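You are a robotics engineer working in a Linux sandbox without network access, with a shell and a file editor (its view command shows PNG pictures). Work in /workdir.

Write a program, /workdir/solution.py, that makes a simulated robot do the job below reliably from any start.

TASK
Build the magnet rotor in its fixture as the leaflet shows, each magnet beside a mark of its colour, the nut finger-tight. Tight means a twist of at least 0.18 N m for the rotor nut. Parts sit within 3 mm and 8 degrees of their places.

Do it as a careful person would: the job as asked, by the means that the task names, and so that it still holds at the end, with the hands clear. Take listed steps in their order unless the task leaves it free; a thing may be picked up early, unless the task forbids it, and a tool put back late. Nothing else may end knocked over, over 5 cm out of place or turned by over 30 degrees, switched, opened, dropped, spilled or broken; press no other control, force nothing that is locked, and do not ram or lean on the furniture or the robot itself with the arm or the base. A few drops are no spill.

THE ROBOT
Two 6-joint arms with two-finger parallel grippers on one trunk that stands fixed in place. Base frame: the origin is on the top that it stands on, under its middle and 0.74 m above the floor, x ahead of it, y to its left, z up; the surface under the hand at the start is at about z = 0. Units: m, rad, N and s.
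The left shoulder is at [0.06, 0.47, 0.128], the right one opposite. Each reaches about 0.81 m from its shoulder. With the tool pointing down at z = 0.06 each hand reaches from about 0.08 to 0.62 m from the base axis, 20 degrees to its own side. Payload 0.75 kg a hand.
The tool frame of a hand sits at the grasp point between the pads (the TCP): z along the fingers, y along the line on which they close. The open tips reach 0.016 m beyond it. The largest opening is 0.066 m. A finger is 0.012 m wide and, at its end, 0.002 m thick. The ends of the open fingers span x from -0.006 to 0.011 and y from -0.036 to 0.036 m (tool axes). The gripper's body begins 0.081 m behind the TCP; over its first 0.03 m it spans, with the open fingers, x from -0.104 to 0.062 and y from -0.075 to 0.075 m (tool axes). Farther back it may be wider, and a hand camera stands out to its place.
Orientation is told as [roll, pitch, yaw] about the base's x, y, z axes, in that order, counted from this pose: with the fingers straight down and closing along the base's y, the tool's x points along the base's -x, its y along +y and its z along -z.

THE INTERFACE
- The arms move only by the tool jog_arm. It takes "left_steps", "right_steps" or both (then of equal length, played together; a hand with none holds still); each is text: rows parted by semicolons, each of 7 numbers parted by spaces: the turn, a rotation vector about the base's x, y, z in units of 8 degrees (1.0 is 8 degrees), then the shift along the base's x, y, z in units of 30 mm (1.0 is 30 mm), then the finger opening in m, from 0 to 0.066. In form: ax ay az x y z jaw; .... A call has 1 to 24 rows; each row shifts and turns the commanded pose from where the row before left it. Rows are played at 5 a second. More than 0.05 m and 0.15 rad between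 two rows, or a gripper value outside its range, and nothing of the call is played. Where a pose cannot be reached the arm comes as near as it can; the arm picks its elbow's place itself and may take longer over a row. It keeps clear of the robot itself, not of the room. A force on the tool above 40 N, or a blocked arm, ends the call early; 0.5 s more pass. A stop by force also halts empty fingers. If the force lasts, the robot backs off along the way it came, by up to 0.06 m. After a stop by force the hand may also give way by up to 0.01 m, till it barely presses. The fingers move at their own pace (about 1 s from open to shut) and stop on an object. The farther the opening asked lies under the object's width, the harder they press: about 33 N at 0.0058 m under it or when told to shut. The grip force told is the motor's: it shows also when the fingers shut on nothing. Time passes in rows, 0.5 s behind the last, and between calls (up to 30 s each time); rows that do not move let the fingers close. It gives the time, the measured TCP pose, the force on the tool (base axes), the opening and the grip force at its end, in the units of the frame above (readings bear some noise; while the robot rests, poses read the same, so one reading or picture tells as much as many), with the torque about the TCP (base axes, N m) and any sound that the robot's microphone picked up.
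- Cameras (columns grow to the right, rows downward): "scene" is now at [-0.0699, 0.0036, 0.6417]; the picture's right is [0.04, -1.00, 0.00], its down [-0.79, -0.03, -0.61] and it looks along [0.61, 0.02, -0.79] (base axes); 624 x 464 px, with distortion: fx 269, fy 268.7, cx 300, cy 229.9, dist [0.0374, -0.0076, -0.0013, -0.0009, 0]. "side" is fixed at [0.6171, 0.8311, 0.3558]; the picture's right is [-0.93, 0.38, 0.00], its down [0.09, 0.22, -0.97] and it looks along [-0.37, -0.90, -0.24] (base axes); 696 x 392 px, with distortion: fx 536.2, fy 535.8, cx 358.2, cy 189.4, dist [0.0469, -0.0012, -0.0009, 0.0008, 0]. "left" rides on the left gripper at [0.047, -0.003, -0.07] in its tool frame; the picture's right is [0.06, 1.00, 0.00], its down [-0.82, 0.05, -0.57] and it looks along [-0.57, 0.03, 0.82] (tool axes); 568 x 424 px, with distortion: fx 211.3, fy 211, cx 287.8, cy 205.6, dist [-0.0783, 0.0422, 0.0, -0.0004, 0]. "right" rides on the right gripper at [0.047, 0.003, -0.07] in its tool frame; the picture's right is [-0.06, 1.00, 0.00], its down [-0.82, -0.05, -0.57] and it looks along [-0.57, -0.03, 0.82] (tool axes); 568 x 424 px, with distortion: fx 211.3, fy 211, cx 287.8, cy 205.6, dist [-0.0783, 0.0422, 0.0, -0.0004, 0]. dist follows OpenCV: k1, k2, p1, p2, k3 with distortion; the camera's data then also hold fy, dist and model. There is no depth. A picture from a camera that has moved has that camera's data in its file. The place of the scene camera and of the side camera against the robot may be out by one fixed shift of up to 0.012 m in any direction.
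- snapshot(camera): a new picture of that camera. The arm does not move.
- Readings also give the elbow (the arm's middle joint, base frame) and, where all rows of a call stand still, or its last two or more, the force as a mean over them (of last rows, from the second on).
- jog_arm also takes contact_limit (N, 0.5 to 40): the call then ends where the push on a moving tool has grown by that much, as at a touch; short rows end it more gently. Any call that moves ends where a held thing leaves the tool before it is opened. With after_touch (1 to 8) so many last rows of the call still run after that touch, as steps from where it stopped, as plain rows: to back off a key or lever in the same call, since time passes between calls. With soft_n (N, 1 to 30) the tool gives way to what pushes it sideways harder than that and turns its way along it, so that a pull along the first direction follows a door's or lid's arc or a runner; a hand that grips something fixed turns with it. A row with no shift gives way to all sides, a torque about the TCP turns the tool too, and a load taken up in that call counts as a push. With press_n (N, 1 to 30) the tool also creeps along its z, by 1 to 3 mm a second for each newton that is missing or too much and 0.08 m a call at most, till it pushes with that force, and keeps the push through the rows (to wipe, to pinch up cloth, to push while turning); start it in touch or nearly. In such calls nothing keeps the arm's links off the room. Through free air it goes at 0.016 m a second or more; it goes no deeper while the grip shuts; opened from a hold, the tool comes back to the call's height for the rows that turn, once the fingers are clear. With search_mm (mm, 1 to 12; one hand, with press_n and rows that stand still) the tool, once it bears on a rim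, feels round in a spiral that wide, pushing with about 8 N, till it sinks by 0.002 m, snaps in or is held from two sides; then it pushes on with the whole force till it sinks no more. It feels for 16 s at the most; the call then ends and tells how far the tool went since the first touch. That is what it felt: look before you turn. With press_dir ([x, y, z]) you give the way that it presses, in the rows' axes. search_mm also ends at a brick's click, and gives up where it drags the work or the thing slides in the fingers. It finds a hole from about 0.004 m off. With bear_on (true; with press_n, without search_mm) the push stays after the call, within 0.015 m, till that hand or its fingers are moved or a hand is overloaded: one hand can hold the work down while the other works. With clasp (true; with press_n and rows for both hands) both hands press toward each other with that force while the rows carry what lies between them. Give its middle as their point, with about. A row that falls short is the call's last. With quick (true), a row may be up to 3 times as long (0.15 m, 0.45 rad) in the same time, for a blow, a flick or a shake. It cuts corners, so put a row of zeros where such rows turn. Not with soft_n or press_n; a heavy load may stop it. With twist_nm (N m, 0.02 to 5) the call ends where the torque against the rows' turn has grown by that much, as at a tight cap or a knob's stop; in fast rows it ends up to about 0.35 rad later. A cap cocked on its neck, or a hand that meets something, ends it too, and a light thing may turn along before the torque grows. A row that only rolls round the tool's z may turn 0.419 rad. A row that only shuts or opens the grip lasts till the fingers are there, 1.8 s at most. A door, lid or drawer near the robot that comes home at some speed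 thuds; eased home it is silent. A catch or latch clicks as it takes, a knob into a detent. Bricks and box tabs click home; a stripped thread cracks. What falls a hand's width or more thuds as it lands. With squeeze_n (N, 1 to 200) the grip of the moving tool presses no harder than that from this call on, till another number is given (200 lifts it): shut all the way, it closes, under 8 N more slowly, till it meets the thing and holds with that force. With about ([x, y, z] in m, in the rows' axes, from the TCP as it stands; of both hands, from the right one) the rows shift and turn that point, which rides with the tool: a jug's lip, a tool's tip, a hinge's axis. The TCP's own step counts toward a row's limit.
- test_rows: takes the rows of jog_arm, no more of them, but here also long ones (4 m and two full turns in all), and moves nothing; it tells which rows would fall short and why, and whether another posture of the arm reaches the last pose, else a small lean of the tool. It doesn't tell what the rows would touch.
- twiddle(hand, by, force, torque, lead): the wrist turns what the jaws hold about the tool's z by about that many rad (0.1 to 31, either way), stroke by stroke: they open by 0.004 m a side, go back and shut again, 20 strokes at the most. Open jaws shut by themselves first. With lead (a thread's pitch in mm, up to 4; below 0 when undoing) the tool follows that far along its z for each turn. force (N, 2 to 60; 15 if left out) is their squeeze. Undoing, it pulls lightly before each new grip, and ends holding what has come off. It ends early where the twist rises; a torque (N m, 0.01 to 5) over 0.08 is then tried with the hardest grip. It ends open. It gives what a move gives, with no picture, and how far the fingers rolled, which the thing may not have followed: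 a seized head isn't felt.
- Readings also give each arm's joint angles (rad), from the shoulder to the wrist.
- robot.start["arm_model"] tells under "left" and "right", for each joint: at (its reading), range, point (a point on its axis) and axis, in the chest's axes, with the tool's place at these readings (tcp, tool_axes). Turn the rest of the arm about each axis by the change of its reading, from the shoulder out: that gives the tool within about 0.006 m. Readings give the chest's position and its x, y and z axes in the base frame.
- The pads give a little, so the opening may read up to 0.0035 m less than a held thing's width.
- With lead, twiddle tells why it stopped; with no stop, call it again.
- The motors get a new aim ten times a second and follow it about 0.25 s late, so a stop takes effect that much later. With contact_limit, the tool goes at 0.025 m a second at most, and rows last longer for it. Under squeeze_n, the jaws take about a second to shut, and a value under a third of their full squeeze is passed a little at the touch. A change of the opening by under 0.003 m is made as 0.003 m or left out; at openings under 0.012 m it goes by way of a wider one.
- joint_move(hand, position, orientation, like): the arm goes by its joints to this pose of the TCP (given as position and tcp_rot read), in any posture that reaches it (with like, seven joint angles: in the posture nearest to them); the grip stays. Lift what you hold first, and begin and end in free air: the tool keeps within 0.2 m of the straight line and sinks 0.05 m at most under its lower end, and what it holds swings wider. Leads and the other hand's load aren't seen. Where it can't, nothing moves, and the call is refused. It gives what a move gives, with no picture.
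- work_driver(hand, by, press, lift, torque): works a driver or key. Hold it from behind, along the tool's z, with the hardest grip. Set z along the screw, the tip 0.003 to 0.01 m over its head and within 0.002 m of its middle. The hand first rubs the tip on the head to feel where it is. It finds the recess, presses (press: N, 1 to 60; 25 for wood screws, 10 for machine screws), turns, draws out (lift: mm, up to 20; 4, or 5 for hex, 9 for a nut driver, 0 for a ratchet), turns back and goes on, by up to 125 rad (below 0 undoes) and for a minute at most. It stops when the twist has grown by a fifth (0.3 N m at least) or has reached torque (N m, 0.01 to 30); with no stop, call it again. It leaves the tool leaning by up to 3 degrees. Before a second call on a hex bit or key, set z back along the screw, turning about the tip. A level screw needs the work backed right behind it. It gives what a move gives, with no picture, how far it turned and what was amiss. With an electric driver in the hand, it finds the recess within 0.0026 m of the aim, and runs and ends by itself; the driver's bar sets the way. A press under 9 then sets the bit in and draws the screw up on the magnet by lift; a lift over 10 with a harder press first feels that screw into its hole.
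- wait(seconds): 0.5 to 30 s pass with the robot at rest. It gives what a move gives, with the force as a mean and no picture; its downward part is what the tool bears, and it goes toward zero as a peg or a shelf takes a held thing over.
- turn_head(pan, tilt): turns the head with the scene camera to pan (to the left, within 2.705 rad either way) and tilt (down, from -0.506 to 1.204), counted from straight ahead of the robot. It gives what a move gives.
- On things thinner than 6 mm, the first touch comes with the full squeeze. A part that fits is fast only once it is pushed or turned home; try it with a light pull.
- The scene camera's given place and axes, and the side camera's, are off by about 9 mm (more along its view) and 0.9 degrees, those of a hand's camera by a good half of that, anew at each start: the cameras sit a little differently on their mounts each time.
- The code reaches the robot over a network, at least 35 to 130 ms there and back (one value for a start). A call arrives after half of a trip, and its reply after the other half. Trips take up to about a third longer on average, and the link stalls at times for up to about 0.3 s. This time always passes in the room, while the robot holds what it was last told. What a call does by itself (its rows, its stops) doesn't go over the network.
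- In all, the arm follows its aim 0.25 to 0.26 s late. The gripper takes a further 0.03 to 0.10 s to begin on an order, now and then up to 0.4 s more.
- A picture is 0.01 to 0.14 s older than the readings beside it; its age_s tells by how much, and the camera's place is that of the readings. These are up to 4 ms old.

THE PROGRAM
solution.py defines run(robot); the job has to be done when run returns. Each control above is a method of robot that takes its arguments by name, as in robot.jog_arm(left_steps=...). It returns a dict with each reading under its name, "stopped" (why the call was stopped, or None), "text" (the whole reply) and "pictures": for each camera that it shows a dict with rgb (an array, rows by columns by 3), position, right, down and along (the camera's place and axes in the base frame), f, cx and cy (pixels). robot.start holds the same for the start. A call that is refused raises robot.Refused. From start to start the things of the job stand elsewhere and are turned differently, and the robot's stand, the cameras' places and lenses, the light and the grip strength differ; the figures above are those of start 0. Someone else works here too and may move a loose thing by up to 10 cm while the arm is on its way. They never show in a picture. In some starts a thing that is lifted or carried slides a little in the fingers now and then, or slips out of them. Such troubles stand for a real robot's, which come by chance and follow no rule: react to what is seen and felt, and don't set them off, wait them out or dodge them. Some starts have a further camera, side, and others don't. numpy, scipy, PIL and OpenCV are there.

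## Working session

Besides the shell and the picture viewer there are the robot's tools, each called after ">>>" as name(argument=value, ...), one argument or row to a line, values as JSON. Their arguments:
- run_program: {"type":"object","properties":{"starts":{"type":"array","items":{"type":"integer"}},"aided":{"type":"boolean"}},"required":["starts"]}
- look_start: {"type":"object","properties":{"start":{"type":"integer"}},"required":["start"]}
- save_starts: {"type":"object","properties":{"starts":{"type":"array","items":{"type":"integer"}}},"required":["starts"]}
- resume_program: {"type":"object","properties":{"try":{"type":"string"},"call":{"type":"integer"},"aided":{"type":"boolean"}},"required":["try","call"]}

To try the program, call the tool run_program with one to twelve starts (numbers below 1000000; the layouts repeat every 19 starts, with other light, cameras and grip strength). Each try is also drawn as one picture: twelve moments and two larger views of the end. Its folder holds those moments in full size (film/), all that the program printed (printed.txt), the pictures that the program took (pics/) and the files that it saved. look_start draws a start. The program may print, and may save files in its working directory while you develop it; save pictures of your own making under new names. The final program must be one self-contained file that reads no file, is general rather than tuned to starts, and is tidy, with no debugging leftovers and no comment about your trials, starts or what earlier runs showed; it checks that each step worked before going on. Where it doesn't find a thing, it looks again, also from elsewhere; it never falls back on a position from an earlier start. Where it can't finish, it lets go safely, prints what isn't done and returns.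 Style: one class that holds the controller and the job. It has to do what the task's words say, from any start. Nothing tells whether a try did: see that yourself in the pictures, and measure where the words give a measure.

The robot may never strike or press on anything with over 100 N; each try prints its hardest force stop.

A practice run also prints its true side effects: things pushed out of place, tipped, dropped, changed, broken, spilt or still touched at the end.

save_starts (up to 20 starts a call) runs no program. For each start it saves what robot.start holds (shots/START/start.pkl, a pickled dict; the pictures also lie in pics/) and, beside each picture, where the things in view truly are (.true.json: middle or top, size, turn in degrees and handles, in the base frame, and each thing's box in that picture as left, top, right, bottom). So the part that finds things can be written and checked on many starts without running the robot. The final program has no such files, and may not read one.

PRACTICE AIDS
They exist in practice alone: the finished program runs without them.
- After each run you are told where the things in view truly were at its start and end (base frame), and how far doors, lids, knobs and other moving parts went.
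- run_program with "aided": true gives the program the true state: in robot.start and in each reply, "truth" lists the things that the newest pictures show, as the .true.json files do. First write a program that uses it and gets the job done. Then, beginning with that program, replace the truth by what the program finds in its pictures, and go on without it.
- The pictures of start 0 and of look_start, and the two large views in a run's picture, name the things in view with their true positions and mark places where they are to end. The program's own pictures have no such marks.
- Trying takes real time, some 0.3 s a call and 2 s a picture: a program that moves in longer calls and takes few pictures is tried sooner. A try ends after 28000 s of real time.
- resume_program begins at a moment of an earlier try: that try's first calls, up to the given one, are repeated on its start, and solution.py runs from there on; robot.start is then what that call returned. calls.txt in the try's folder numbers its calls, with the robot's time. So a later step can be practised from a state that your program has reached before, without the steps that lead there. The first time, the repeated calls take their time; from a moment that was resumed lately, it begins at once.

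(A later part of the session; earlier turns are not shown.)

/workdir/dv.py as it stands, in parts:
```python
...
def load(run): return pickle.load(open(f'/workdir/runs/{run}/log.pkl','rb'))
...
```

```bash
cd /workdir && cat src/a_geom.py src/b_vision.py dv.py
```

```text
"""Builds the magnet rotor: shaft, core, red magnets, blue magnets, balance ring, nut."""
from types import SimpleNamespace

import cv2
import numpy as np
from scipy.spatial.transform import Rotation

MM, DEG = 1e-3, np.pi / 180
X, Y, Z = np.eye(3)
DOWN = np.diag([-1.0, 1.0, -1.0])


# ---------------------------------------------------------------- poses (4 x 4 matrices)

def pose(position=(0, 0, 0), axes=None):
    result = np.eye(4)
    result[:3, 3] = position
    if axes is not None:
        result[:3, :3] = axes
    return result


def turn(vector):
    return pose(axes=cv2.Rodrigues(np.asarray(vector, float))[0])


def twist(six):
    return pose(six[:3]) @ turn(six[3:])


def inverse(frame):
    return pose(-frame[:3, :3].T @ frame[:3, 3], frame[:3, :3].T)


def apply(frame, points):
    return np.asarray(points, float) @ frame[:3, :3].T + frame[:3, 3]


def gap(start, end):
    """Shift and rotation vector, in the outer axes, that take one pose to another."""
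    return np.r_[end[:3, 3] - start[:3, 3], Rotation.from_matrix(end[:3, :3] @ start[:3, :3].T).as_rotvec()]


def norm(vector):
    return np.linalg.norm(vector, axis=-1)


def wrap(angle, period=2 * np.pi):
    return (angle + period / 2) % period - period / 2


def heading(vector):
    return np.arctan2(vector[1], vector[0])


def bearing(angle):
    return np.array([np.cos(angle), np.sin(angle), 0.0])


def swing(start, end):
    """The least rotation that takes one direction to another."""
    axis = np.cross(start, end)
    return turn(axis / (norm(axis) + 1e-12) * np.arctan2(norm(axis), np.dot(start, end)))


def upright(frame):
    return pose(frame[:3, 3], swing(frame[:3, 2], Z)[:3, :3] @ frame[:3, :3])


def tool_pose(position, yaw, lean=0.0):
    """Fingers down with the camera behind; a lean tips the fingers forward, along the yaw."""
    return pose(position) @ turn(yaw * Z) @ turn(-lean * Y) @ pose(axes=DOWN)


# ---------------------------------------------------------------- pictures and edge fitting

def to_view(picture):
    axes = Rotation.from_matrix(np.c_[picture["right"], picture["down"], picture["along"]]).as_matrix()
    return SimpleNamespace(image=np.asarray(picture["rgb"], np.float32), pose=pose(picture["position"], axes),
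                           focus=np.array([picture["f"], picture.get("fy", picture["f"])]),
                           middle=np.array([picture["cx"], picture["cy"]]),
                           lens=np.array(picture.get("dist", np.zeros(5)), float), hidden=None)


def project(view, points):
    local = apply(inverse(view.pose), points)
    x, y = (np.clip(local[..., i] / np.maximum(local[..., 2], 1e-3), -2.2, 2.2) for i in (0, 1))
    r = x * x + y * y
    k1, k2, p1, p2, k3 = view.lens
    scale = 1 + r * (k1 + r * (k2 + r * k3))
    bent = [x * scale + 2 * p1 * x * y + p2 * (r + 2 * x * x), y * scale + p1 * (r + 2 * y * y) + 2 * p2 * x * y]
    return np.stack(bent, -1) * view.focus + view.middle


def sample(image, pixels):
    grid = pixels.astype(np.float32).reshape(-1, pixels.shape[-2], 2)
    values = cv2.remap(image, grid[..., 0], grid[..., 1], cv2.INTER_LINEAR, borderMode=cv2.BORDER_REPLICATE)
    return values.reshape(pixels.shape[:-1] + image.shape[2:])


def in_sight(view, pixels):
    size = np.array(view.image.shape[1::-1])
    inside = ((pixels > 2) & (pixels < size - 3)).all(-1)
    if view.hidden is not None:
        column, row = np.moveaxis(np.clip(pixels, 0, size - 1).astype(int), -1, 0)
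        inside &= view.hidden[row, column] == 0
    return inside


def outline_pixels(view, frame, edges):
    """Where edge points fall in the picture, with the outward normal and the tangent there."""
    pixels = project(view, apply(frame, edges[:, :3]))
    along = project(view, apply(frame, edges[:, :3] + 1e-4 * edges[:, 3:6])) - pixels
    along /= norm(along)[:, None] + 1e-12
    return pixels, np.c_[-along[:, 1], along[:, 0]], along


def trace(view, frame, edges, reach):
    """The picture's edge next to each model point, within reach pixels, of the colour step it asks for."""
    pixels, out, along = outline_pixels(view, frame, edges)
    steps = np.arange(-reach - 2, reach + 2.1, 0.5)
    strip = (pixels[:, None, None] + steps[:, None, None] * out[:, None, None]
             + np.array([-1.5, -0.5, 0.5, 1.5])[:, None] * along[:, None, None])
    profile = sample(view.image, strip).mean(2)
    slope = norm(profile[:, 4:-2] - profile[:, 2:-4])
    change = profile[:, 7:-1] - profile[:, 1:-7]
    wanted = (change * edges[:, None, 6:]).sum(-1)
    contrast = np.where(edges[:, 6:].any(1)[:, None], wanted, 0.5 * slope[:, 1:-1])
    steps = steps[4:-4]
    peaks = (slope[:, 1:-1] >= slope[:, 2:]) & (slope[:, 1:-1] > slope[:, :-2]) & (contrast > 4)
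    merit = peaks * np.sqrt(np.abs(contrast)) * np.exp(-0.5 * (steps / reach) ** 2)
    best, rows = merit.argmax(1), np.arange(len(edges))
    before, at, after = (slope[rows, best + i] for i in range(3))
    offset = steps[best] + 0.25 * (before - after) / np.minimum(before - 2 * at + after, -1e-6) * (merit.max(1) > 0)
    visible = in_sight(view, pixels)
    return pixels + offset[:, None] * out, out, visible & (merit.max(1) > 0), visible


def fit(view, model, guess, doubt, reaches=(4, 3, 2, 1.5)):
    """Pose of a model from its edges. doubt: how far the guess may be out along and about its own axes.

    Returns the pose and the share of the visible edge points that agree with it."""
    six, doubt = np.zeros(6), np.asarray(doubt, float)
    for reach in reaches:
        edges = model(apply(inverse(guess @ twist(six)), view.pose[:3, 3]))
        found, out, good, visible = trace(view, guess @ twist(six), edges, reach)
        if good.sum() < 8:
            return guess, 0.0

        def misses(values):
            return ((project(view, apply(guess @ twist(values), edges[good, :3])) - found[good]) * out[good]).sum(1)

        slopes = np.array([(misses(six + 1e-5 * unit) - misses(six)) / 1e-5 for unit in np.eye(6)]).T
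        for _ in range(5):
            miss = misses(six)
            weight = 1 / (1 + (miss / (reach / 4)) ** 2) / max(0.8, reach / 2) ** 2
            six -= np.linalg.solve(slopes.T @ (slopes * weight[:, None]) + np.diag(doubt ** -2),
                                   slopes.T @ (weight * miss) + six / doubt ** 2)
    agree = np.sum(np.abs(misses(six)) < 0.8)
    return guess @ twist(six), agree / max(visible.sum(), 0.3 * len(edges))


def slide(view, model, guess, span):
    """Shifts a guess across the line of sight, by up to span pixels, to where its edges fit best."""
    edges = model(apply(inverse(guess), view.pose[:3, 3]))
    pixels, out, _ = outline_pixels(view, guess, edges)
    smooth = cv2.GaussianBlur(view.image, (0, 0), 1.3)
    slopes = np.stack([cv2.Sobel(smooth, -1, *order) / 8 for order in ((1, 0), (0, 1))], -1)
    if view.hidden is not None:
        slopes[view.hidden > 0] = 0
    slopes = np.pad(slopes, ((2 * span, 2 * span), (2 * span, 2 * span), (0, 0), (0, 0)))
    votes = np.zeros((2 * span + 1, 2 * span + 1))
    for (column, row), normal, colour in zip(np.round(pixels).astype(int) + span, out, edges[:, 6:]):
        patch = slopes[max(row, 0):row + 2 * span + 1, max(column, 0):column + 2 * span + 1]
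        if min(row, column) >= 0 and patch.shape[:2] == votes.shape:
            across = patch @ normal
            step = across @ colour if colour.any() else 0.3 * norm(across)
            votes += np.clip(step, -2, 5) - np.minimum(0.15 * norm(patch @ [normal[1], -normal[0]]), 2.5)
    row, column = np.unravel_index(votes.argmax(), votes.shape)
    centre = apply(guess, edges[:, :3].mean(0))
    sight = centre - view.pose[:3, 3]
    across = np.linalg.svd(sight[None])[2][1:]
    per_metre = (project(view, centre + 1e-4 * across) - project(view, centre)) / 1e-4
    return pose(np.linalg.solve(per_metre.T, [column - span, row - span]) @ across) @ guess


# Edge models are rows of point, tangent and the colour step from the tangent's left to its right.
ANY = (0.0, 0.0, 0.0)
TO_TABLE = (-1.0, 1.0, 0.0)
TO_BRIGHT = (0.2, 0.2, 0.2)
TO_DARK = (-0.2, -0.2, -0.2)
FROM_YELLOW = (-0.25, -0.25, 0.5)
FROM_COLOUR = {"red": (-0.5, 0.25, 0.25), "blue": (0.4, 0.1, -0.5)}


def line(start, end, count, step, trim=0.12):
    start, end = np.array(start, float), np.array(end, float)
    share = np.linspace(trim, 1 - trim, count)[:, None]
    return np.c_[start + share * (end - start), np.tile(np.r_[(end - start) / norm(end - start), step], (count, 1))]


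def arc(radius, height, count, step, first=0.0, last=2 * np.pi):
    angle = first + (last - first) * (np.arange(count) + 0.5) / count
    cos, sin = np.cos(angle), np.sin(angle)
    return np.c_[radius * cos, radius * sin, np.full(count, height), -sin, cos, 0 * cos, np.tile(step, (count, 1))]


def oblong(x0, x1, half, height, counts, step, trim=0.15):
    corners = [(x0, -half, height), (x1, -half, height), (x1, half, height), (x0, half, height)]
    return np.vstack([line(corners[i], corners[(i + 1) % 4], counts[i % 2], step, trim) for i in range(4)])


def flanks(eye, radius, low, high, count, step):
    """The two lines along which an upright cylinder is seen to end."""
    spread = np.arccos(min(radius / max(norm(eye[:2]), 1e-6), 1.0))
    right, left = (radius * bearing(heading(eye) + side * spread) for side in (1, -1))
    return np.vstack([line(right + low * Z, right + high * Z, count, step),
                      line(left + high * Z, left + low * Z, count, step)])


def moved(frame, edges):
    return np.c_[apply(frame, edges[:, :3]), edges[:, 3:6] @ frame[:3, :3].T, edges[:, 6:]]


# dev helpers on top of the program's sources
import glob,pickle
for _f in sorted(glob.glob('/workdir/src/[a-z]_*.py')): exec(compile(open(_f).read(),_f,'exec'))
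np.set_printoptions(suppress=True,linewidth=200)
def load(run): return pickle.load(open(f'/workdir/runs/{run}/log.pkl','rb'))
def fmt(M): v=gap(np.eye(4),M); return f'{np.round(v[:3]*1e3,2)} {np.round(v[3:]/DEG,2)}'
def grid(ims,cols):
    h=max(i.shape[0] for i in ims);w=max(i.shape[1] for i in ims)
    ims=[cv2.copyMakeBorder(i,0,h-i.shape[0],0,w-i.shape[1],0) for i in ims]
    while len(ims)%cols: ims.append(ims[0]*0)
    return np.vstack([np.hstack(ims[i:i+cols]) for i in range(0,len(ims),cols)])
def show(view,items,S=3,pad=8,size=None,txt=None):
    """items: list of (frame, model)"""
    im=cv2.resize(view.image[...,::-1].clip(0,255).astype(np.uint8),None,fx=S,fy=S,interpolation=cv2.INTER_CUBIC); U=[]
    for k,(fr,model) in enumerate(items):
        E=model(apply(inverse(fr),view.pose[:3,3])); u=project(view,apply(fr,E[:,:3])); ok=in_sight(view,u); U.append(u[ok] if ok.any() else u)
        for p in u[ok]: cv2.circle(im,tuple(np.round(((p+.5)*S-.5)*16).astype(int)),14,[(255,0,255),(255,255,0),(0,255,255)][k%3],-1,cv2.LINE_AA,4)
    if pad is not None:
        U=np.vstack(U); lo=(np.clip(U.min(0)-pad,0,400)*S).astype(int); hi=(np.maximum(U.max(0)+pad,lo/S+20)*S).astype(int); im=im[lo[1]:hi[1],lo[0]:hi[0]]
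    if size: im=cv2.resize(im,None,fx=size/max(im.shape[:2]),fy=size/max(im.shape[:2]),interpolation=cv2.INTER_AREA)
    im=np.ascontiguousarray(im)
    if txt: cv2.putText(im,txt,(2,13),0,.45,(255,255,255),1)
    return im
def bundle(views,model,par,free,reaches=(3,2,1.5,1.5),doubt=None):
    """views: [view,frame]; model(par,eye)"""
    n0=len(free)
    for reach in reaches:
        obs=[]
        for v,fr in views:
            eye=apply(inverse(fr),v.pose[:3,3]); obs.append((eye,*trace(v,fr,model(par,eye),reach)))
        def f(j,xp,xv):
            p=dict(par); p.update({k:par[k]+xp[i] for i,k in enumerate(free)}); eye,q,n,ok,_=obs[j]
            return ((project(views[j][0],apply(views[j][1]@twist(xv),model(p,eye)[ok,:3]))-q[ok])*n[ok]).sum(1)
        x=np.zeros(n0+6*len(views)); Js=[]
        for j in range(len(views)):
            r=f(j,x[:n0],np.zeros(6)); Js.append((r,np.array([(f(j,u[:n0]*1e-6,u[n0:]*1e-6)-r)/1e-6 for u in np.eye(n0+6)]).T,np.r_[np.arange(n0),n0+6*j+np.arange(6)]))
        for it in range(8):
            H=np.diag(np.r_[np.full(n0,1e3),np.tile(np.array(doubt if doubt is not None else [1]*6,float)**-2,len(views))]); g=H@x; R=[]
            for r,J,ix in Js:
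                r=r+J@x[ix]; w=1/(1+(r/(reach/4))**2); H[np.ix_(ix,ix)]+=J.T@(J*w[:,None]); g[ix]+=J.T@(w*r); R.append(r)
            x-=np.linalg.solve(H,g)
        for i,k in enumerate(free): par[k]+=x[i]
        for j,v in enumerate(views): v[1]=v[1]@twist(x[n0+6*j:][:6])
    print('med',np.median(np.abs(np.concatenate(R))).round(3),{k:round(float(par[k])*1e3,2) for k in par})
def rectify(view,frame,half,res):
    g=[np.arange(-h,h+res/2,res) for h in half]; A,B=np.meshgrid(-g[0],-g[1],indexing='ij')
    return np.ascontiguousarray(sample(view.image,project(view,apply(frame,np.stack([A,B,0*A],-1))))[...,::-1].clip(0,255).astype(np.uint8))
```

```bash
cd /workdir && cat geo.py devbase.py b5.py mont.py crop.py; cat solution.py
```

```text
import numpy as np, cv2, pickle
from scipy.spatial.transform import Rotation as Rot
from scipy.optimize import least_squares
R0=np.diag([-1.,1.,-1.])
def rpy(r,p,y): return Rot.from_euler('xyz',[r,p,y]).as_matrix()@R0
def T(R=np.eye(3),p=(0,0,0)):
    M=np.eye(4); M[:3,:3]=R; M[:3,3]=p; return M
def inv(M): return T(M[:3,:3].T,-M[:3,:3].T@M[:3,3])
def ex(v): return T(Rot.from_rotvec(v[3:]).as_matrix(),v[:3])
def lg(M): return np.r_[M[:3,3],Rot.from_matrix(M[:3,:3]).as_rotvec()]
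def ap(M,P): return np.asarray(P)@M[:3,:3].T+M[:3,3]
def fmt(M): v=lg(M); return f'{np.round(v[:3]*1e3,2)} {np.round(np.degrees(v[3:]),2)}'
class Cam:
    def __init__(s,p):
        s.rgb=p['rgb']; s.f=np.array([p['f'],p.get('fy',p['f'])]); s.c=np.array([p['cx'],p['cy']]); s.d=np.array(p.get('dist',np.zeros(5)))
        s.T=T(Rot.from_matrix(np.c_[p['right'],p['down'],p['along']]).as_matrix(),p['position'])
        s.img=s.rgb.astype(np.float32)
    def px(s,P):
        x=P[...,0]/P[...,2]; y=P[...,1]/P[...,2]; r=x*x+y*y; k1,k2,p1,p2,k3=s.d
        g=1+r*(k1+r*(k2+r*k3))
        return np.stack([x*g+2*p1*x*y+p2*(r+2*x*x),y*g+p1*(r+2*y*y)+2*p2*x*y],-1)*s.f+s.c
    def ray(s,uv):
        K=np.array([[s.f[0],0,s.c[0]],[0,s.f[1],s.c[1]],[0,0,1]])
        q=cv2.undistortPointsIter(np.asarray(uv,float).reshape(-1,1,2),K,s.d,None,None,(3,50,1e-9)).reshape(-1,2)
        return np.c_[q,np.ones(len(q))]
    def at(s,uv):
        sh=uv.shape[:-1]; uv=uv.astype(np.float32).reshape(-1,sh[-1],2)
        return cv2.remap(s.img,uv[...,0],uv[...,1],cv2.INTER_LINEAR,borderMode=cv2.BORDER_REPLICATE).reshape(*sh,3)
    def plane(s,M,half,res):
        # M: plane frame in camera; picture up = +x, left = +y
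        g=np.arange(-half,half+res/2,res); X,Y=np.meshgrid(-g,-g,indexing='ij')
        uv=s.px(ap(M,np.stack([X,Y,0*X],-1))).astype(np.float32)
        return cv2.remap(s.rgb,uv[...,0],uv[...,1],cv2.INTER_CUBIC)
def draw(cam,M,pts,S=2,box=None,im=None,col=(255,0,255)):
    if im is None: im=cv2.resize(cam.rgb[...,::-1],None,fx=S,fy=S,interpolation=cv2.INTER_CUBIC)
    for u in cam.px(ap(M,pts)):
        if np.all(np.abs(u)<5000): cv2.circle(im,tuple(np.round(((u+.5)*S-.5)*16).astype(int)),12,col,-1,cv2.LINE_AA,4)
    return im
def poly(V,z=None,step=.003,trim=.0007,closed=True):
    V=np.array(V,float)
    if z is not None: V=np.c_[V,np.full(len(V),z)]
    P=[];D=[]
    for a,b in zip(V if closed else V[:-1],np.roll(V,-1,0)):
        L=np.linalg.norm(b-a); t=(b-a)/L
        for s in np.linspace(trim,L-trim,max(2,int(L/step))): P.append(a+s*t); D.append(t)
    return np.c_[P,D]
def rect(x0,x1,y0,y1,z,**k): return poly([(x0,y0),(x1,y0),(x1,y1),(x0,y1)],z,**k)
def circ(r,z,c=(0,0),n=40,a0=0,a1=2*np.pi):
    a=np.linspace(a0,a1,n,endpoint=False)
    return np.c_[c[0]+r*np.cos(a),c[1]+r*np.sin(a),np.full(n,z),-np.sin(a),np.cos(a),0*a]
def load(run): return pickle.load(open(f'runs/{run}/log.pkl','rb'))
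def grid(ims,cols):
    h=max(i.shape[0] for i in ims);w=max(i.shape[1] for i in ims)
    ims=[cv2.copyMakeBorder(i,0,h-i.shape[0],0,w-i.shape[1],0) for i in ims]
    while len(ims)%cols: ims.append(ims[0]*0)
    return np.vstack([np.hstack(ims[i:i+cols]) for i in range(0,len(ims),cols)])
def normals(cam,M,E):
    P=ap(M,E[:,:3]); u=cam.px(P); t=cam.px(P+1e-4*E[:,3:6]@M[:3,:3].T)-u
    t/=np.linalg.norm(t,axis=1)[:,None]+1e-12
    return u,np.c_[-t[:,1],t[:,0]],t
def search(cam,M,E,rng,thr=8):
    u,n,t=normals(cam,M,E)
    s=np.arange(-rng-1,rng+1.01,.5)
    uv=u[:,None,None]+s[None,:,None,None]*n[:,None,None]+np.array([-1,0,1.])[None,None,:,None]*t[:,None,None]
    pr=cam.at(uv).mean(2)
    g=np.linalg.norm(pr[:,2:]-pr[:,:-2],axis=-1); s=s[1:-1]
    pk=(g[:,1:-1]>=g[:,2:])&(g[:,1:-1]>g[:,:-2])
    sc=np.sqrt(g[:,1:-1])*pk*np.exp(-.5*(s[1:-1]/rng)**2)
    k=sc.argmax(1)+1; i=np.arange(len(u)); a,b,c=g[i,k-1],g[i,k],g[i,k+1]
    d=s[k]+.5*np.clip(.5*(a-c)/np.minimum(a-2*b+c,-1e-6),-1,1)
    h,w=cam.rgb.shape[:2]
    ok=(b>thr)&(sc.max(1)>0)&(u[:,0]>3)&(u[:,0]<w-4)&(u[:,1]>3)&(u[:,1]<h-4)
    return u+d[:,None]*n,n,ok
def fit(cam,M,E,rngs=(6,4,3,2,2)):
    for rng in rngs:
        q,n,ok=search(cam,M,E,rng)
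        f=lambda v:((cam.px(ap(M@ex(v),E[ok,:3]))-q[ok])*n[ok]).sum(1)
        r=least_squares(f,np.zeros(6),loss='cauchy',f_scale=rng/6,x_scale=[.001]*3+[.02]*3,max_nfev=15)
        M=M@ex(r.x)
    return M,np.mean(np.abs(r.fun)<.6)*ok.mean(),np.median(np.abs(r.fun))
def coarse(cam,M,E,R=30):
    im=cv2.GaussianBlur(cam.img,(0,0),1.5); gx=cv2.Sobel(im,-1,1,0)/8; gy=cv2.Sobel(im,-1,0,1)/8
    u,n,t=normals(cam,M,E); S=np.zeros((2*R+1,2*R+1))
    p=R+200; gx=np.pad(gx,((p,p),(p,p),(0,0))); gy=np.pad(gy,((p,p),(p,p),(0,0)))
    for (x,y),(a,b) in zip(np.round(u).astype(int)+p,n):
        if R<=x<gx.shape[1]-R and R<=y<gx.shape[0]-R:
            sl=np.s_[y-R:y+R+1,x-R:x+R+1]
            S+=np.minimum(np.linalg.norm(gx[sl]*a+gy[sl]*b,axis=-1),15)-.5*np.minimum(np.linalg.norm(gx[sl]*b-gy[sl]*a,axis=-1),15)
    j,i=np.unravel_index(S.argmax(),S.shape); c=u.mean(0)
    a,b=cam.ray([c,c+[i-R,j-R]]); a/=np.linalg.norm(a); b/=np.linalg.norm(b)
    return T(Rot.from_rotvec(np.cross(a,b)).as_matrix())@M
def bundle(views,model,par,free,rngs=(3,2,2,1.5)):
    # views: list of [cam,M]; model(par,eye)->E
    for rng in rngs:
        obs=[]
        for v in views:
            eye=inv(v[1])[:3,3]; E=model(par,eye); obs.append((eye,*search(v[0],v[1],E,rng)))
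        def f(x):
            p=dict(par); p.update({k:par[k]+x[i] for i,k in enumerate(free)}); out=[]
            for j,((c,M),(eye,q,n,ok)) in enumerate(zip(views,obs)):
                E=model(p,eye); out.append(((c.px(ap(M@ex(x[len(free)+6*j:][:6]),E[ok,:3]))-q[ok])*n[ok]).sum(1))
            return np.concatenate(out)
        from scipy.sparse import lil_matrix
        N=[o[3].sum() for o in obs]; Sp=lil_matrix((sum(N),len(free)+6*len(views)),dtype=int); Sp[:,:len(free)]=1; k=0
        for j,n in enumerate(N): Sp[k:k+n,len(free)+6*j:len(free)+6*j+6]=1; k+=n
        from scipy.optimize._numdiff import approx_derivative, group_columns
        G=group_columns(Sp); x=np.zeros(Sp.shape[1])
        for it in range(5):
            r=f(x); J=approx_derivative(f,x,method='2-point',abs_step=1e-6,sparsity=(Sp,G)).toarray()
            w=1/(1+(r/(rng/6))**2); x-=np.linalg.solve(J.T@(J*w[:,None])+1e-3*np.eye(len(x)),J.T@(w*r))
        for i,k in enumerate(free): par[k]+=x[i]
        for j,v in enumerate(views): v[1]=v[1]@ex(x[len(free)+6*j:][:6])
    print('med',np.median(np.abs(r)).round(3),{k:round(float(par[k])*1e3,2) for k in par})
def seg(a,b,n,trim=.08):
    a=np.array(a,float);b=np.array(b,float); s=np.linspace(trim,1-trim,n)[:,None]
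    return np.c_[a+s*(b-a),np.tile((b-a)/np.linalg.norm(b-a),(n,1))]
def box(x0,x1,y0,y1,z,nx,ny,trim=.15):
    return np.r_[seg((x0,y0,z),(x1,y0,z),nx,trim),seg((x1,y0,z),(x1,y1,z),ny,trim),seg((x1,y1,z),(x0,y1,z),nx,trim),seg((x0,y1,z),(x0,y0,z),ny,trim)]
def rotz(E,a):
    R=Rot.from_euler('z',a).as_matrix(); return np.c_[E[:,:3]@R.T,E[:,3:6]@R.T]
def fixmodel(p,eye):
    out=[]
    for k in range(4):
        a=k*np.pi/2; d,w=(p['D'],p['W']) if k%2==0 else (p['W'],p['D'])
        z=p['z0'] if eye[0]*np.cos(a)+eye[1]*np.sin(a)>d else p['zt']
        out.append(rotz(seg((d,-w,z),(d,w,z),20),a))
    out.append(box(p['lx0'],p['lx1'],-p['ly'],p['ly'],p['zl'],3,16))
    for k in range(6): out.append(rotz(seg((p['af'],-.0125,p['h']),(p['af'],.0125,p['h']),8,.12),k*np.pi/3))
    out.append(circ(p['r'],p['h'],n=16,a0=-2.3,a1=2.5))
    out.append(seg((p['kx'],-.0015,p['h']),(p['kx'],.0015,p['h']),2))
    out+= [seg((-.008,s*p['kw'],p['h']),(-.0088,s*p['kw'],p['h']),2) for s in (-1,1)]
    return np.concatenate(out)
def fk(am,q):
    M=np.eye(4); S=[]
    for j in (0,1,3,4,5,6):
        a=np.array(am['axis'][j]); a/=np.linalg.norm(a); p=np.array(am['point'][j])+[0,0,.128]
        S.append((M[:3,:3]@a,ap(M,p)))
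        R=Rot.from_rotvec(a*(q[len(S)-1]-am['at'][j])).as_matrix(); M=M@T(R,p-R@p)
    M=M@T(Rot.from_matrix(np.array(am['tool_axes']).T).as_matrix(),np.array(am['tcp'])+[0,0,.128])
    return M,np.array([np.r_[np.cross(a,M[:3,3]-p),a] for a,p in S]).T
def ik(am,G,q):
    q=np.array(q,float)
    for i in range(30):
        M,J=fk(am,q); e=np.r_[G[:3,3]-M[:3,3],Rot.from_matrix(G[:3,:3]@M[:3,:3].T).as_rotvec()]
        if abs(e).max()<1e-6: break
        q+=np.linalg.solve(J.T@J+1e-6*np.eye(6),J.T@e)
    return q
import numpy as np, pickle, time, cv2
from scipy.spatial.transform import Rotation as Rot
R0=np.diag([-1.,1.,-1.])
def rpy(r,p,y): return Rot.from_euler('xyz',[r,p,y]).as_matrix()@R0
class D:
    def __init__(s,robot):
        s.r=robot; s.last=robot.start; s.log=[]; s.jaw={'left':.066,'right':.066}
    def pose(s,h): return np.array(s.last[h+'_position']),rpy(*s.last[h+'_tcp_rot'])
    def rows(s,h,dp,dr,jaw=None,n=None,**kw):
        if jaw is not None: s.jaw[h]=jaw
        if n is None: n=int(max(1,np.ceil(np.linalg.norm(dp)/.03),np.ceil(np.linalg.norm(dr)/.13)))
        row=' '.join('%.4f'%v for v in [*(np.array(dr)/n/np.radians(8)),*(np.array(dp)/n/.03),s.jaw[h]])
        while n>0:
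            k=min(n,24); n-=k
            s.last=s.r.jog_arm(**{h+'_steps':';'.join([row]*k)},**kw)
        return s.last
    def go(s,h,p,R,it=1,**kw):
        for i in range(it):
            p0,Rc=s.pose(h)
            s.rows(h,np.array(p)-p0,Rot.from_matrix(R@Rc.T).as_rotvec(),**kw)
            p1,R1=s.pose(h)
            print('go',h,np.round(p,4),'err mm',np.round((p1-p)*1e3,1),'deg',np.round(np.degrees(Rot.from_matrix(R1@R.T).as_rotvec()),2),s.last['stopped'],list(s.last.get('pictures',{})),s.last[h+'_wrist_force'],'t',s.last['time_s'])
    def snap(s,cam,tag):
        o=s.r.snapshot(camera=cam)
        s.log.append((tag,cam,o,{k:v for k,v in s.last.items() if k!='pictures'}))
        cv2.imwrite(f'x_{len(s.log):02d}_{tag}.png',o['pictures'][cam]['rgb'][...,::-1])
        return o
    def save(s): pickle.dump(s.log,open('log.pkl','wb'))
from dv import *
def shaftm(p,eye):
    a=heading(eye); out=[arc(p['R'],p['zc'],40,TO_TABLE,a-2.5,a+2.5),flanks(eye,p['rt'],.092,.104,6,ANY),flanks(eye,p['rp'],.108,.117,5,ANY),
      arc(p['rq'],p['H'],12,ANY,a-np.pi,a+np.pi),arc(p['rp'],p['zp'],8,ANY,a-1.2,a+1.2),arc(p['rt'],p['zt0'],6,ANY,a-1,a+1),arc(p['rt'],p['zt1'],6,ANY,a-1,a+1),flanks(eye,p['rb'],.05,.085,8,ANY)]
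    return np.vstack(out)
par=dict(R=.028,zc=.038,rt=.0069,rp=.0059,rq=.0045,H=.12,zp=.1185,zt0=.09,zt1=.106,rb=.0075)
views=[]
for run,ids,c in (('006_start7',range(1,10),(.25,.407,0)),('004_start3',range(4,8),(.278,.014,0)),('003_start3',range(6,11),(.278,.014,0))):
    L=load(run)
    for i in ids:
        tag,h,o,rd=L[i]; v=to_view(o['pictures'][h]); best=None
        for dz in (-.008,0,.008):
            g=slide(v,lambda e:arc(.028,.038,40,TO_TABLE),pose(np.array(c)+[0,0,dz]),40)
            g,q=fit(v,lambda e:arc(.028,.038,40,TO_TABLE),g,[.01]*3+[.01,.01,.001],(6,4,3))
            for tx in (-.05,0,.05):
              for ty in (-.05,0,.05):
                g2,q=fit(v,lambda e:shaftm(par,e),g@pose([0,0,.038])@turn([tx,ty,0])@pose([0,0,-.038]),[.01]*3+[.05,.05,.001],(4,3,2,1.5))
                if best is None or q>best[1]: best=(g2,q)
        print(run,i,round(best[1],2),fmt(best[0])); views.append([v,best[0]])
bundle(views,shaftm,par,['zc','rt','rp','rq','zp','zt0','zt1','rb'],(3,2,2,1.5),doubt=[1,1,1,1,1,.001])
cv2.imwrite('v/a.png',grid([show(v,[(g,lambda e:shaftm(par,e))],size=400) for v,g in views],9))
ims=[]
for j in (7,8,9,10,11,12):
    v,g=views[j]; e=apply(inverse(g),v.pose[:3,3]); u=bearing(heading(e))
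    im=rectify(v,g@pose([0,0,.06],np.c_[Z,np.cross(u,Z),u]),(.065,.02),.000125)
    for k in range(0,121,5): cv2.line(im,(0,1000-8*k),(10+15*(k%10==0),1000-8*k),(255,0,255))
    ims.append(im)
cv2.imwrite('v/b.png',grid(ims,6))
import sys,cv2,numpy as np
# usage: mont.py out cols scale x0 y0 x1 y1 files...
o,cols,s=sys.argv[1],int(sys.argv[2]),float(sys.argv[3]); x0,y0,x1,y1=map(int,sys.argv[4:8])
ims=[]
for f in sys.argv[8:]:
    im=cv2.imread(f)[y0:y1,x0:x1]; im=cv2.resize(im,None,fx=s,fy=s,interpolation=cv2.INTER_CUBIC if s>=1 else cv2.INTER_AREA)
    cv2.putText(im,f.split('/')[-1][:-4],(3,14),0,.5,(255,0,255),1); ims.append(im)
h=max(i.shape[0] for i in ims);w=max(i.shape[1] for i in ims)
ims=[cv2.copyMakeBorder(i,0,h-i.shape[0],0,w-i.shape[1],0) for i in ims]
while len(ims)%cols: ims.append(ims[0]*0)
cv2.imwrite(o,np.vstack([np.hstack(ims[i:i+cols]) for i in range(0,len(ims),cols)]))
import sys,cv2
f,x0,y0,x1,y1,s,o=sys.argv[1],*map(int,sys.argv[2:7]),sys.argv[7]
im=cv2.imread(f)[y0:y1,x0:x1]
cv2.imwrite(o,cv2.resize(im,None,fx=s,fy=s,interpolation=cv2.INTER_CUBIC))
import numpy as np, pickle, time, cv2
from scipy.spatial.transform import Rotation as Rot
R0=np.diag([-1.,1.,-1.])
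def rpy(r,p,y): return Rot.from_euler('xyz',[r,p,y]).as_matrix()@R0
class D:
    def __init__(s,robot):
        s.r=robot; s.last=robot.start; s.log=[]; s.jaw={'left':.066,'right':.066}
    def pose(s,h): return np.array(s.last[h+'_position']),rpy(*s.last[h+'_tcp_rot'])
    def rows(s,h,dp,dr,jaw=None,n=None,**kw):
        if jaw is not None: s.jaw[h]=jaw
        if n is None: n=int(max(1,np.ceil(np.linalg.norm(dp)/.03),np.ceil(np.linalg.norm(dr)/.13)))
        row=' '.join('%.4f'%v for v in [*(np.array(dr)/n/np.radians(8)),*(np.array(dp)/n/.03),s.jaw[h]])
        while n>0:
            k=min(n,24); n-=k
            s.last=s.r.jog_arm(**{h+'_steps':';'.join([row]*k)},**kw)
        return s.last
    def go(s,h,p,R,it=1,**kw):
        for i in range(it):
            p0,Rc=s.pose(h)
            s.rows(h,np.array(p)-p0,Rot.from_matrix(R@Rc.T).as_rotvec(),**kw)
            p1,R1=s.pose(h)
            print('go',h,np.round(p,4),'err mm',np.round((p1-p)*1e3,1),'deg',np.round(np.degrees(Rot.from_matrix(R1@R.T).as_rotvec()),2),s.last['stopped'],list(s.last.get('pictures',{})),s.last[h+'_wrist_force'],'t',s.last['time_s'])
    def snap(s,cam,tag):
        o=s.r.snapshot(camera=cam)
        s.log.append((tag,cam,o,{k:v for k,v in s.last.items() if k!='pictures'}))
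        cv2.imwrite(f'x_{len(s.log):02d}_{tag}.png',o['pictures'][cam]['rgb'][...,::-1])
        return o
    def save(s): pickle.dump(s.log,open('log.pkl','wb'))
def run(robot):
    d=D(robot)
    pickle.dump(robot.start,open('start.pkl','wb'))
    T={t['name']:np.array(t['centre'])*[1,1,0] for t in robot.start['truth']}
    # start 7: shaft (.25,.407) yaw 19
    d.go('right',[.25,-.40,.25],rpy(0,0,0),it=1)
    h='left'; c=T['collared shaft']
    d.go(h,c+[0,0,.2],rpy(0,0,0),it=2); d.snap(h,'shaft')
    d.go(h,c+[0,0,.15],rpy(0,0,0),it=2); d.snap(h,'shaft')
    d.go(h,c+[0,0,.10],rpy(0,0,0),it=2); d.snap(h,'shaft')
    for yaw in (-.9,0,.9,1.9,2.6):
        d.go(h,c+[0,0,.085],rpy(0,0,yaw),it=2); d.snap(h,'shaft')
    d.go(h,c+[0,0,.085],rpy(0,0,0),it=1)
    d.go(h,c+[0,0,.2],rpy(0,0,0),it=1)
    for yaw in (.3,1.9):
        u=np.array([np.cos(yaw),np.sin(yaw),0])
        d.go(h,c-u*.06+[0,0,.2],rpy(0,0,yaw),it=1)
        d.go(h,c-u*.06+[0,0,.06],rpy(0,-.7,yaw),it=2); d.snap(h,'side')
        d.go(h,c-u*.06+[0,0,.2],rpy(0,0,yaw),it=1)
    d.go(h,[.25,.3,.2],rpy(0,0,0),it=1)
    h='right'
    for n,z in (('balance ring',.04),('rotor nut',.035)):
        c=T[n]
        d.go(h,c+[-.005,.015,.15],rpy(0,0,0),it=1); d.snap(h,n[-3:])
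        for yaw in (0,1.2):
            d.go(h,c+[-.005,.015,z+.01],rpy(0,0,yaw),it=2); d.snap(h,n[-3:])
        d.go(h,c+[0,0,.15],rpy(0,0,0),it=1)
    d.go('right',[.25,-.10,.2],rpy(0,0,0),it=1)
    d.go('left',[.25,.15,.25],rpy(0,-.9,-1.57),it=1); d.snap('left','grip')
    d.go('right',[.25,-.10,.2],rpy(0,0,1.57),it=1); d.snap('left','grip')
    d.save()
```

View /workdir/start0/pics/000_scene.png

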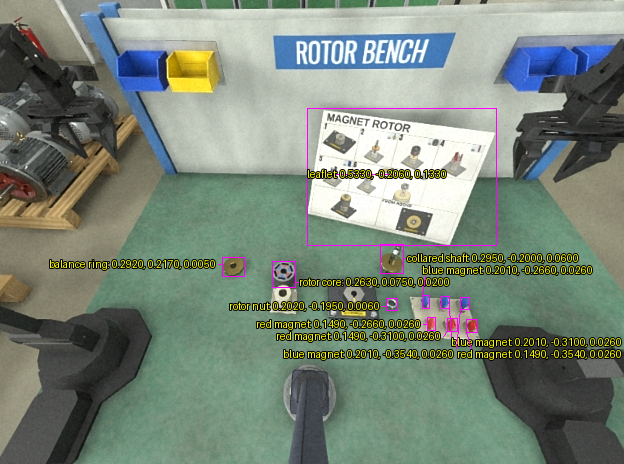

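View /workdir/v/b.png

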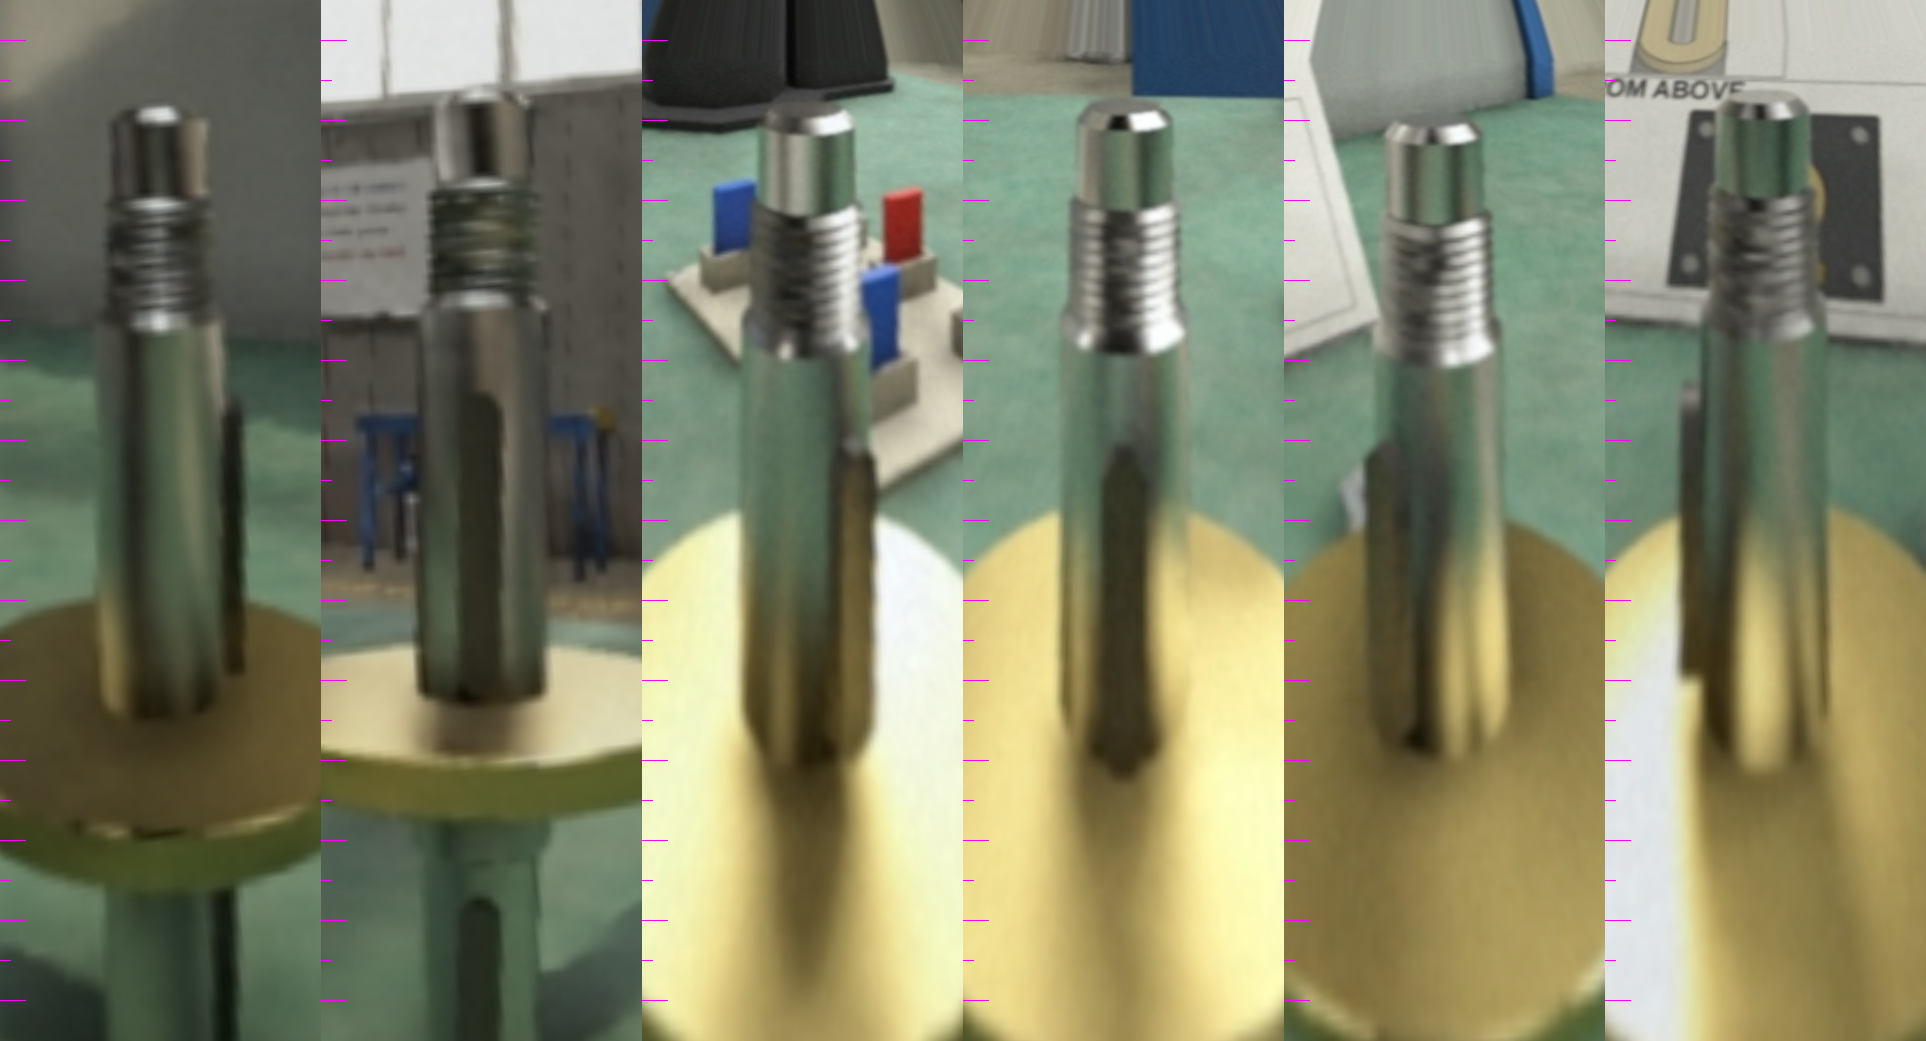

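```bash
cd /workdir && python -c "
import pickle,json
s=pickle.load(open('shots/0/start.pkl','rb'))
print(s.keys()); print(s['text']); print(s['arm_model']['left'])
import glob
print(open(glob.glob('shots/0/pics/*scene*.true.json')[0]).read()[:2500])
"; ls runs/005_start11 | head -80; cat runs/005_start11/calls.txt | head
```

```text
dict_keys(['stopped', 'text', 'time_s', 'left_position', 'left_tcp_rot', 'left_wrist_force', 'left_moment', 'left_width', 'left_finger_force', 'left_joint angles', 'left_elbow', 'right_position', 'right_tcp_rot', 'right_wrist_force', 'right_moment', 'right_width', 'right_finger_force', 'right_joint angles', 'right_elbow', 'chest position', 'chest axes', 'head pan, tilt', 'pictures', 'arm_model'])
time_s: 0.0
left_position: [0.3968, 0.471, 0.2959]
left_tcp_rot: [0.0, 0.016, -0.002]
left_wrist_force: [-0.8, 0.6, -0.8]
left_moment: [-0.03, 0.01, -0.01]
left_width: 0.0659
left_finger_force: 0.0
left_joint angles: [-0.003, -0.042, 0.0, 1.393, 0.0, 1.806, -0.005]
left_elbow: [0.1068, 0.47, 0.4301]
right_position: [0.3418, -0.4103, 0.3028]
right_tcp_rot: [-0.005, 0.01, -0.002]
right_wrist_force: [-0.1, 0.2, 0.5]
right_moment: [0.03, 0.06, 0.03]
right_width: 0.0659
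right_finger_force: 0.0
right_joint angles: [0.211, -0.201, 0.0, 1.541, -0.002, 1.813, 0.211]
right_elbow: [0.058, -0.4701, 0.4339]
chest position: [-0.0001, -0.0, 0.1281]
chest axes: [[1.0, -0.0004, 0.0], [0.0004, 1.0, 0.0], [0.0, 0.0, 1.0]]
head pan, tilt: [0.04, 0.909]
{'at': [-0.00279, -0.04136, 0.0, 1.39242, -0.00052, 1.80711, -0.00471], 'range': [[-3.05433, 3.05433], [-1.81514, 1.22173], [0.0, 0.0], [0.03491, 3.10669], [-3.05433, 3.05433], [-1.8326, 2.19911], [-3.05433, 3.05433]], 'point': [[0.06, 0.47, -0.048], [0.06, 0.47, 0.0], [0.06, 0.47, 0.0], [0.1071, 0.4701, 0.3022], [0.3023, 0.4707, 0.3458], [0.3999, 0.471, 0.3676], [0.3981, 0.471, 0.2629]], 'axis': [[0.0, 0.0, -1.0], [-0.0028, 1.0, 0.0], [0.0, 0.0, 0.0], [-0.0028, 1.0, 0.0], [-0.976, -0.0027, -0.2179], [-0.0029, 1.0, 0.0006], [0.0167, -0.0005, 0.9999]], 'slides': [False, False, False, False, False, False, False], 'tcp': [0.3966, 0.4711, 0.1679], 'tool_axes': [[-0.9999, 0.001, 0.0159], [0.001, 1.0, 0.0005], [-0.0159, 0.0005, -0.9999]]}
{"time_s": 0.0, "things": [{"name": "collared shaft", "centre": [0.295, -0.2, 0.06], "size": [0.056, 0.056, 0.12], "yaw": -121.0, "tilt": 0, "foot_top_z": [0.0, 0.12], "box": [380, 244, 403, 273]}, {"name": "rotor core", "centre": [0.263, 0.075, 0.02], "size": [0.058, 0.058, 0.04], "yaw": -37.0, "tilt": 0, "foot_top_z": [0.0, 0.04], "box": [272, 261, 295, 287]}, {"name": "red magnet", "centre": [0.149, -0.266, 0.026], "size": [0.005, 0.018, 0.04], "yaw": -90.0, "tilt": 0, "foot_top_z": [0.006, 0.046], "box": [427, 317, 435, 330]}, {"name": "blue magnet", "centre": [0.201, -0.266, 0.026], "size": [0.005, 0.018, 0.04], "yaw": -90.0, "tilt": 0, "foot_top_z": [0.006, 0.046], "box": [422, 295, 429, 308]}, {"name": "red magnet", "centre": [0.149, -0.31, 0.026], "size": [0.005, 0.018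, 0.04], "yaw": -90.0, "tilt": 0, "foot_top_z": [0.006, 0.046], "box": [447, 318, 457, 331]}, {"name": "blue magnet", "centre": [0.201, -0.31, 0.026], "size": [0.005, 0.018, 0.04], "yaw": -90.0, "tilt": 0, "foot_top_z": [0.006, 0.046], "box": [441, 296, 449, 308]}, {"name": "red magnet", "centre": [0.149, -0.354, 0.026], "size": [0.005, 0.018, 0.04], "yaw": -90.0, "tilt": 0, "foot_top_z": [0.006, 0.046], "box": [466, 319, 477, 332]}, {"name": "blue magnet", "centre": [0.201, -0.354, 0.026], "size": [0.005, 0.018, 0.04], "yaw": -90.0, "tilt": 0, "foot_top_z": [0.006, 0.046], "box": [460, 297, 469, 309]}, {"name": "balance ring", "centre": [0.292, 0.217, 0.005], "size": [0.056, 0.056, 0.009], "yaw": 112.0, "tilt": 0, "foot_top_z": [0.0, 0.009], "box": [222, 257, 244, 276]}, {"name": "rotor nut", "centre": [0.202, -0.195, 0.006], "size": [0.028, 0.024, 0.011], "yaw": -6.0, "tilt": 0, "foot_top_z": [0.0, 0.011], "box": [386, 298, 397, 310]}, {"name": "leaflet", "centre": [0.533, -0.206, 0.133], "size": [0.42, 0.193, 0.265], "yaw": -105.0, "tilt": 0, "foot_top_z": [0.0, 0.265], "box": [307, 108, 496, 245]}]}
calls.txt
film
film.png
log.pkl
pics
printed.txt
solution.py
start.pkl
x_01_fix.png
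x_02_fix.png
x_03_fix.png
x_04_fix.png
x_05_fix.png
x_06_fix.png
x_07_fix.png
x_08_fix.png
x_09_fix.png
x_10_fix.png
x_11_fix.png
x_12_fix.png
x_13_fix.png
x_14_fix.png
x_15_fix.png
x_16_fix.png
x_17_hys.png
x_18_hys.png
x_19_hys.png
x_20_hys.png
x_21_hys.png
x_22_hys.png
x_23_hys.png
x_24_hys.png
x_25_hys.png
x_26_hys.png
x_27_hys.png
x_28_hys.png
x_29_hys.png
x_30_jaw.png
x_31_jaw.png
x_32_jaw.png
x_33_jaw.png
x_34_jaw.png
x_35_tray.png
x_36_tray.png
x_37_tray.png
x_38_tray.png
x_39_fix.png
x_40_fix.png
x_41_fix.png
x_42_fix.png
x_43_fix.png
x_44_fix.png
x_45_fix.png
x_46_fix.png
x_47_fix.png
1 1.8 s jog_arm
2 4.5 s jog_arm
3 5.3 s jog_arm
4 5.5 s snapshot
5 6.7 s jog_arm
6 7.8 s jog_arm
7 7.9 s snapshot
8 9.8 s jog_arm
9 10.8 s jog_arm
10 10.9 s snapshot
```

```bash
cd /workdir && python mont.py v/a.png 3 1.1 0 0 568 424 runs/005_start11/x_0{1,5}_fix.png runs/005_start11/x_33_jaw.png runs/005_start11/x_3{5,7}_tray.png runs/006_start7/x_0{2,5}_shaft.png runs/006_start7/x_1{2,5}*.png
```

```text
(no output)
```

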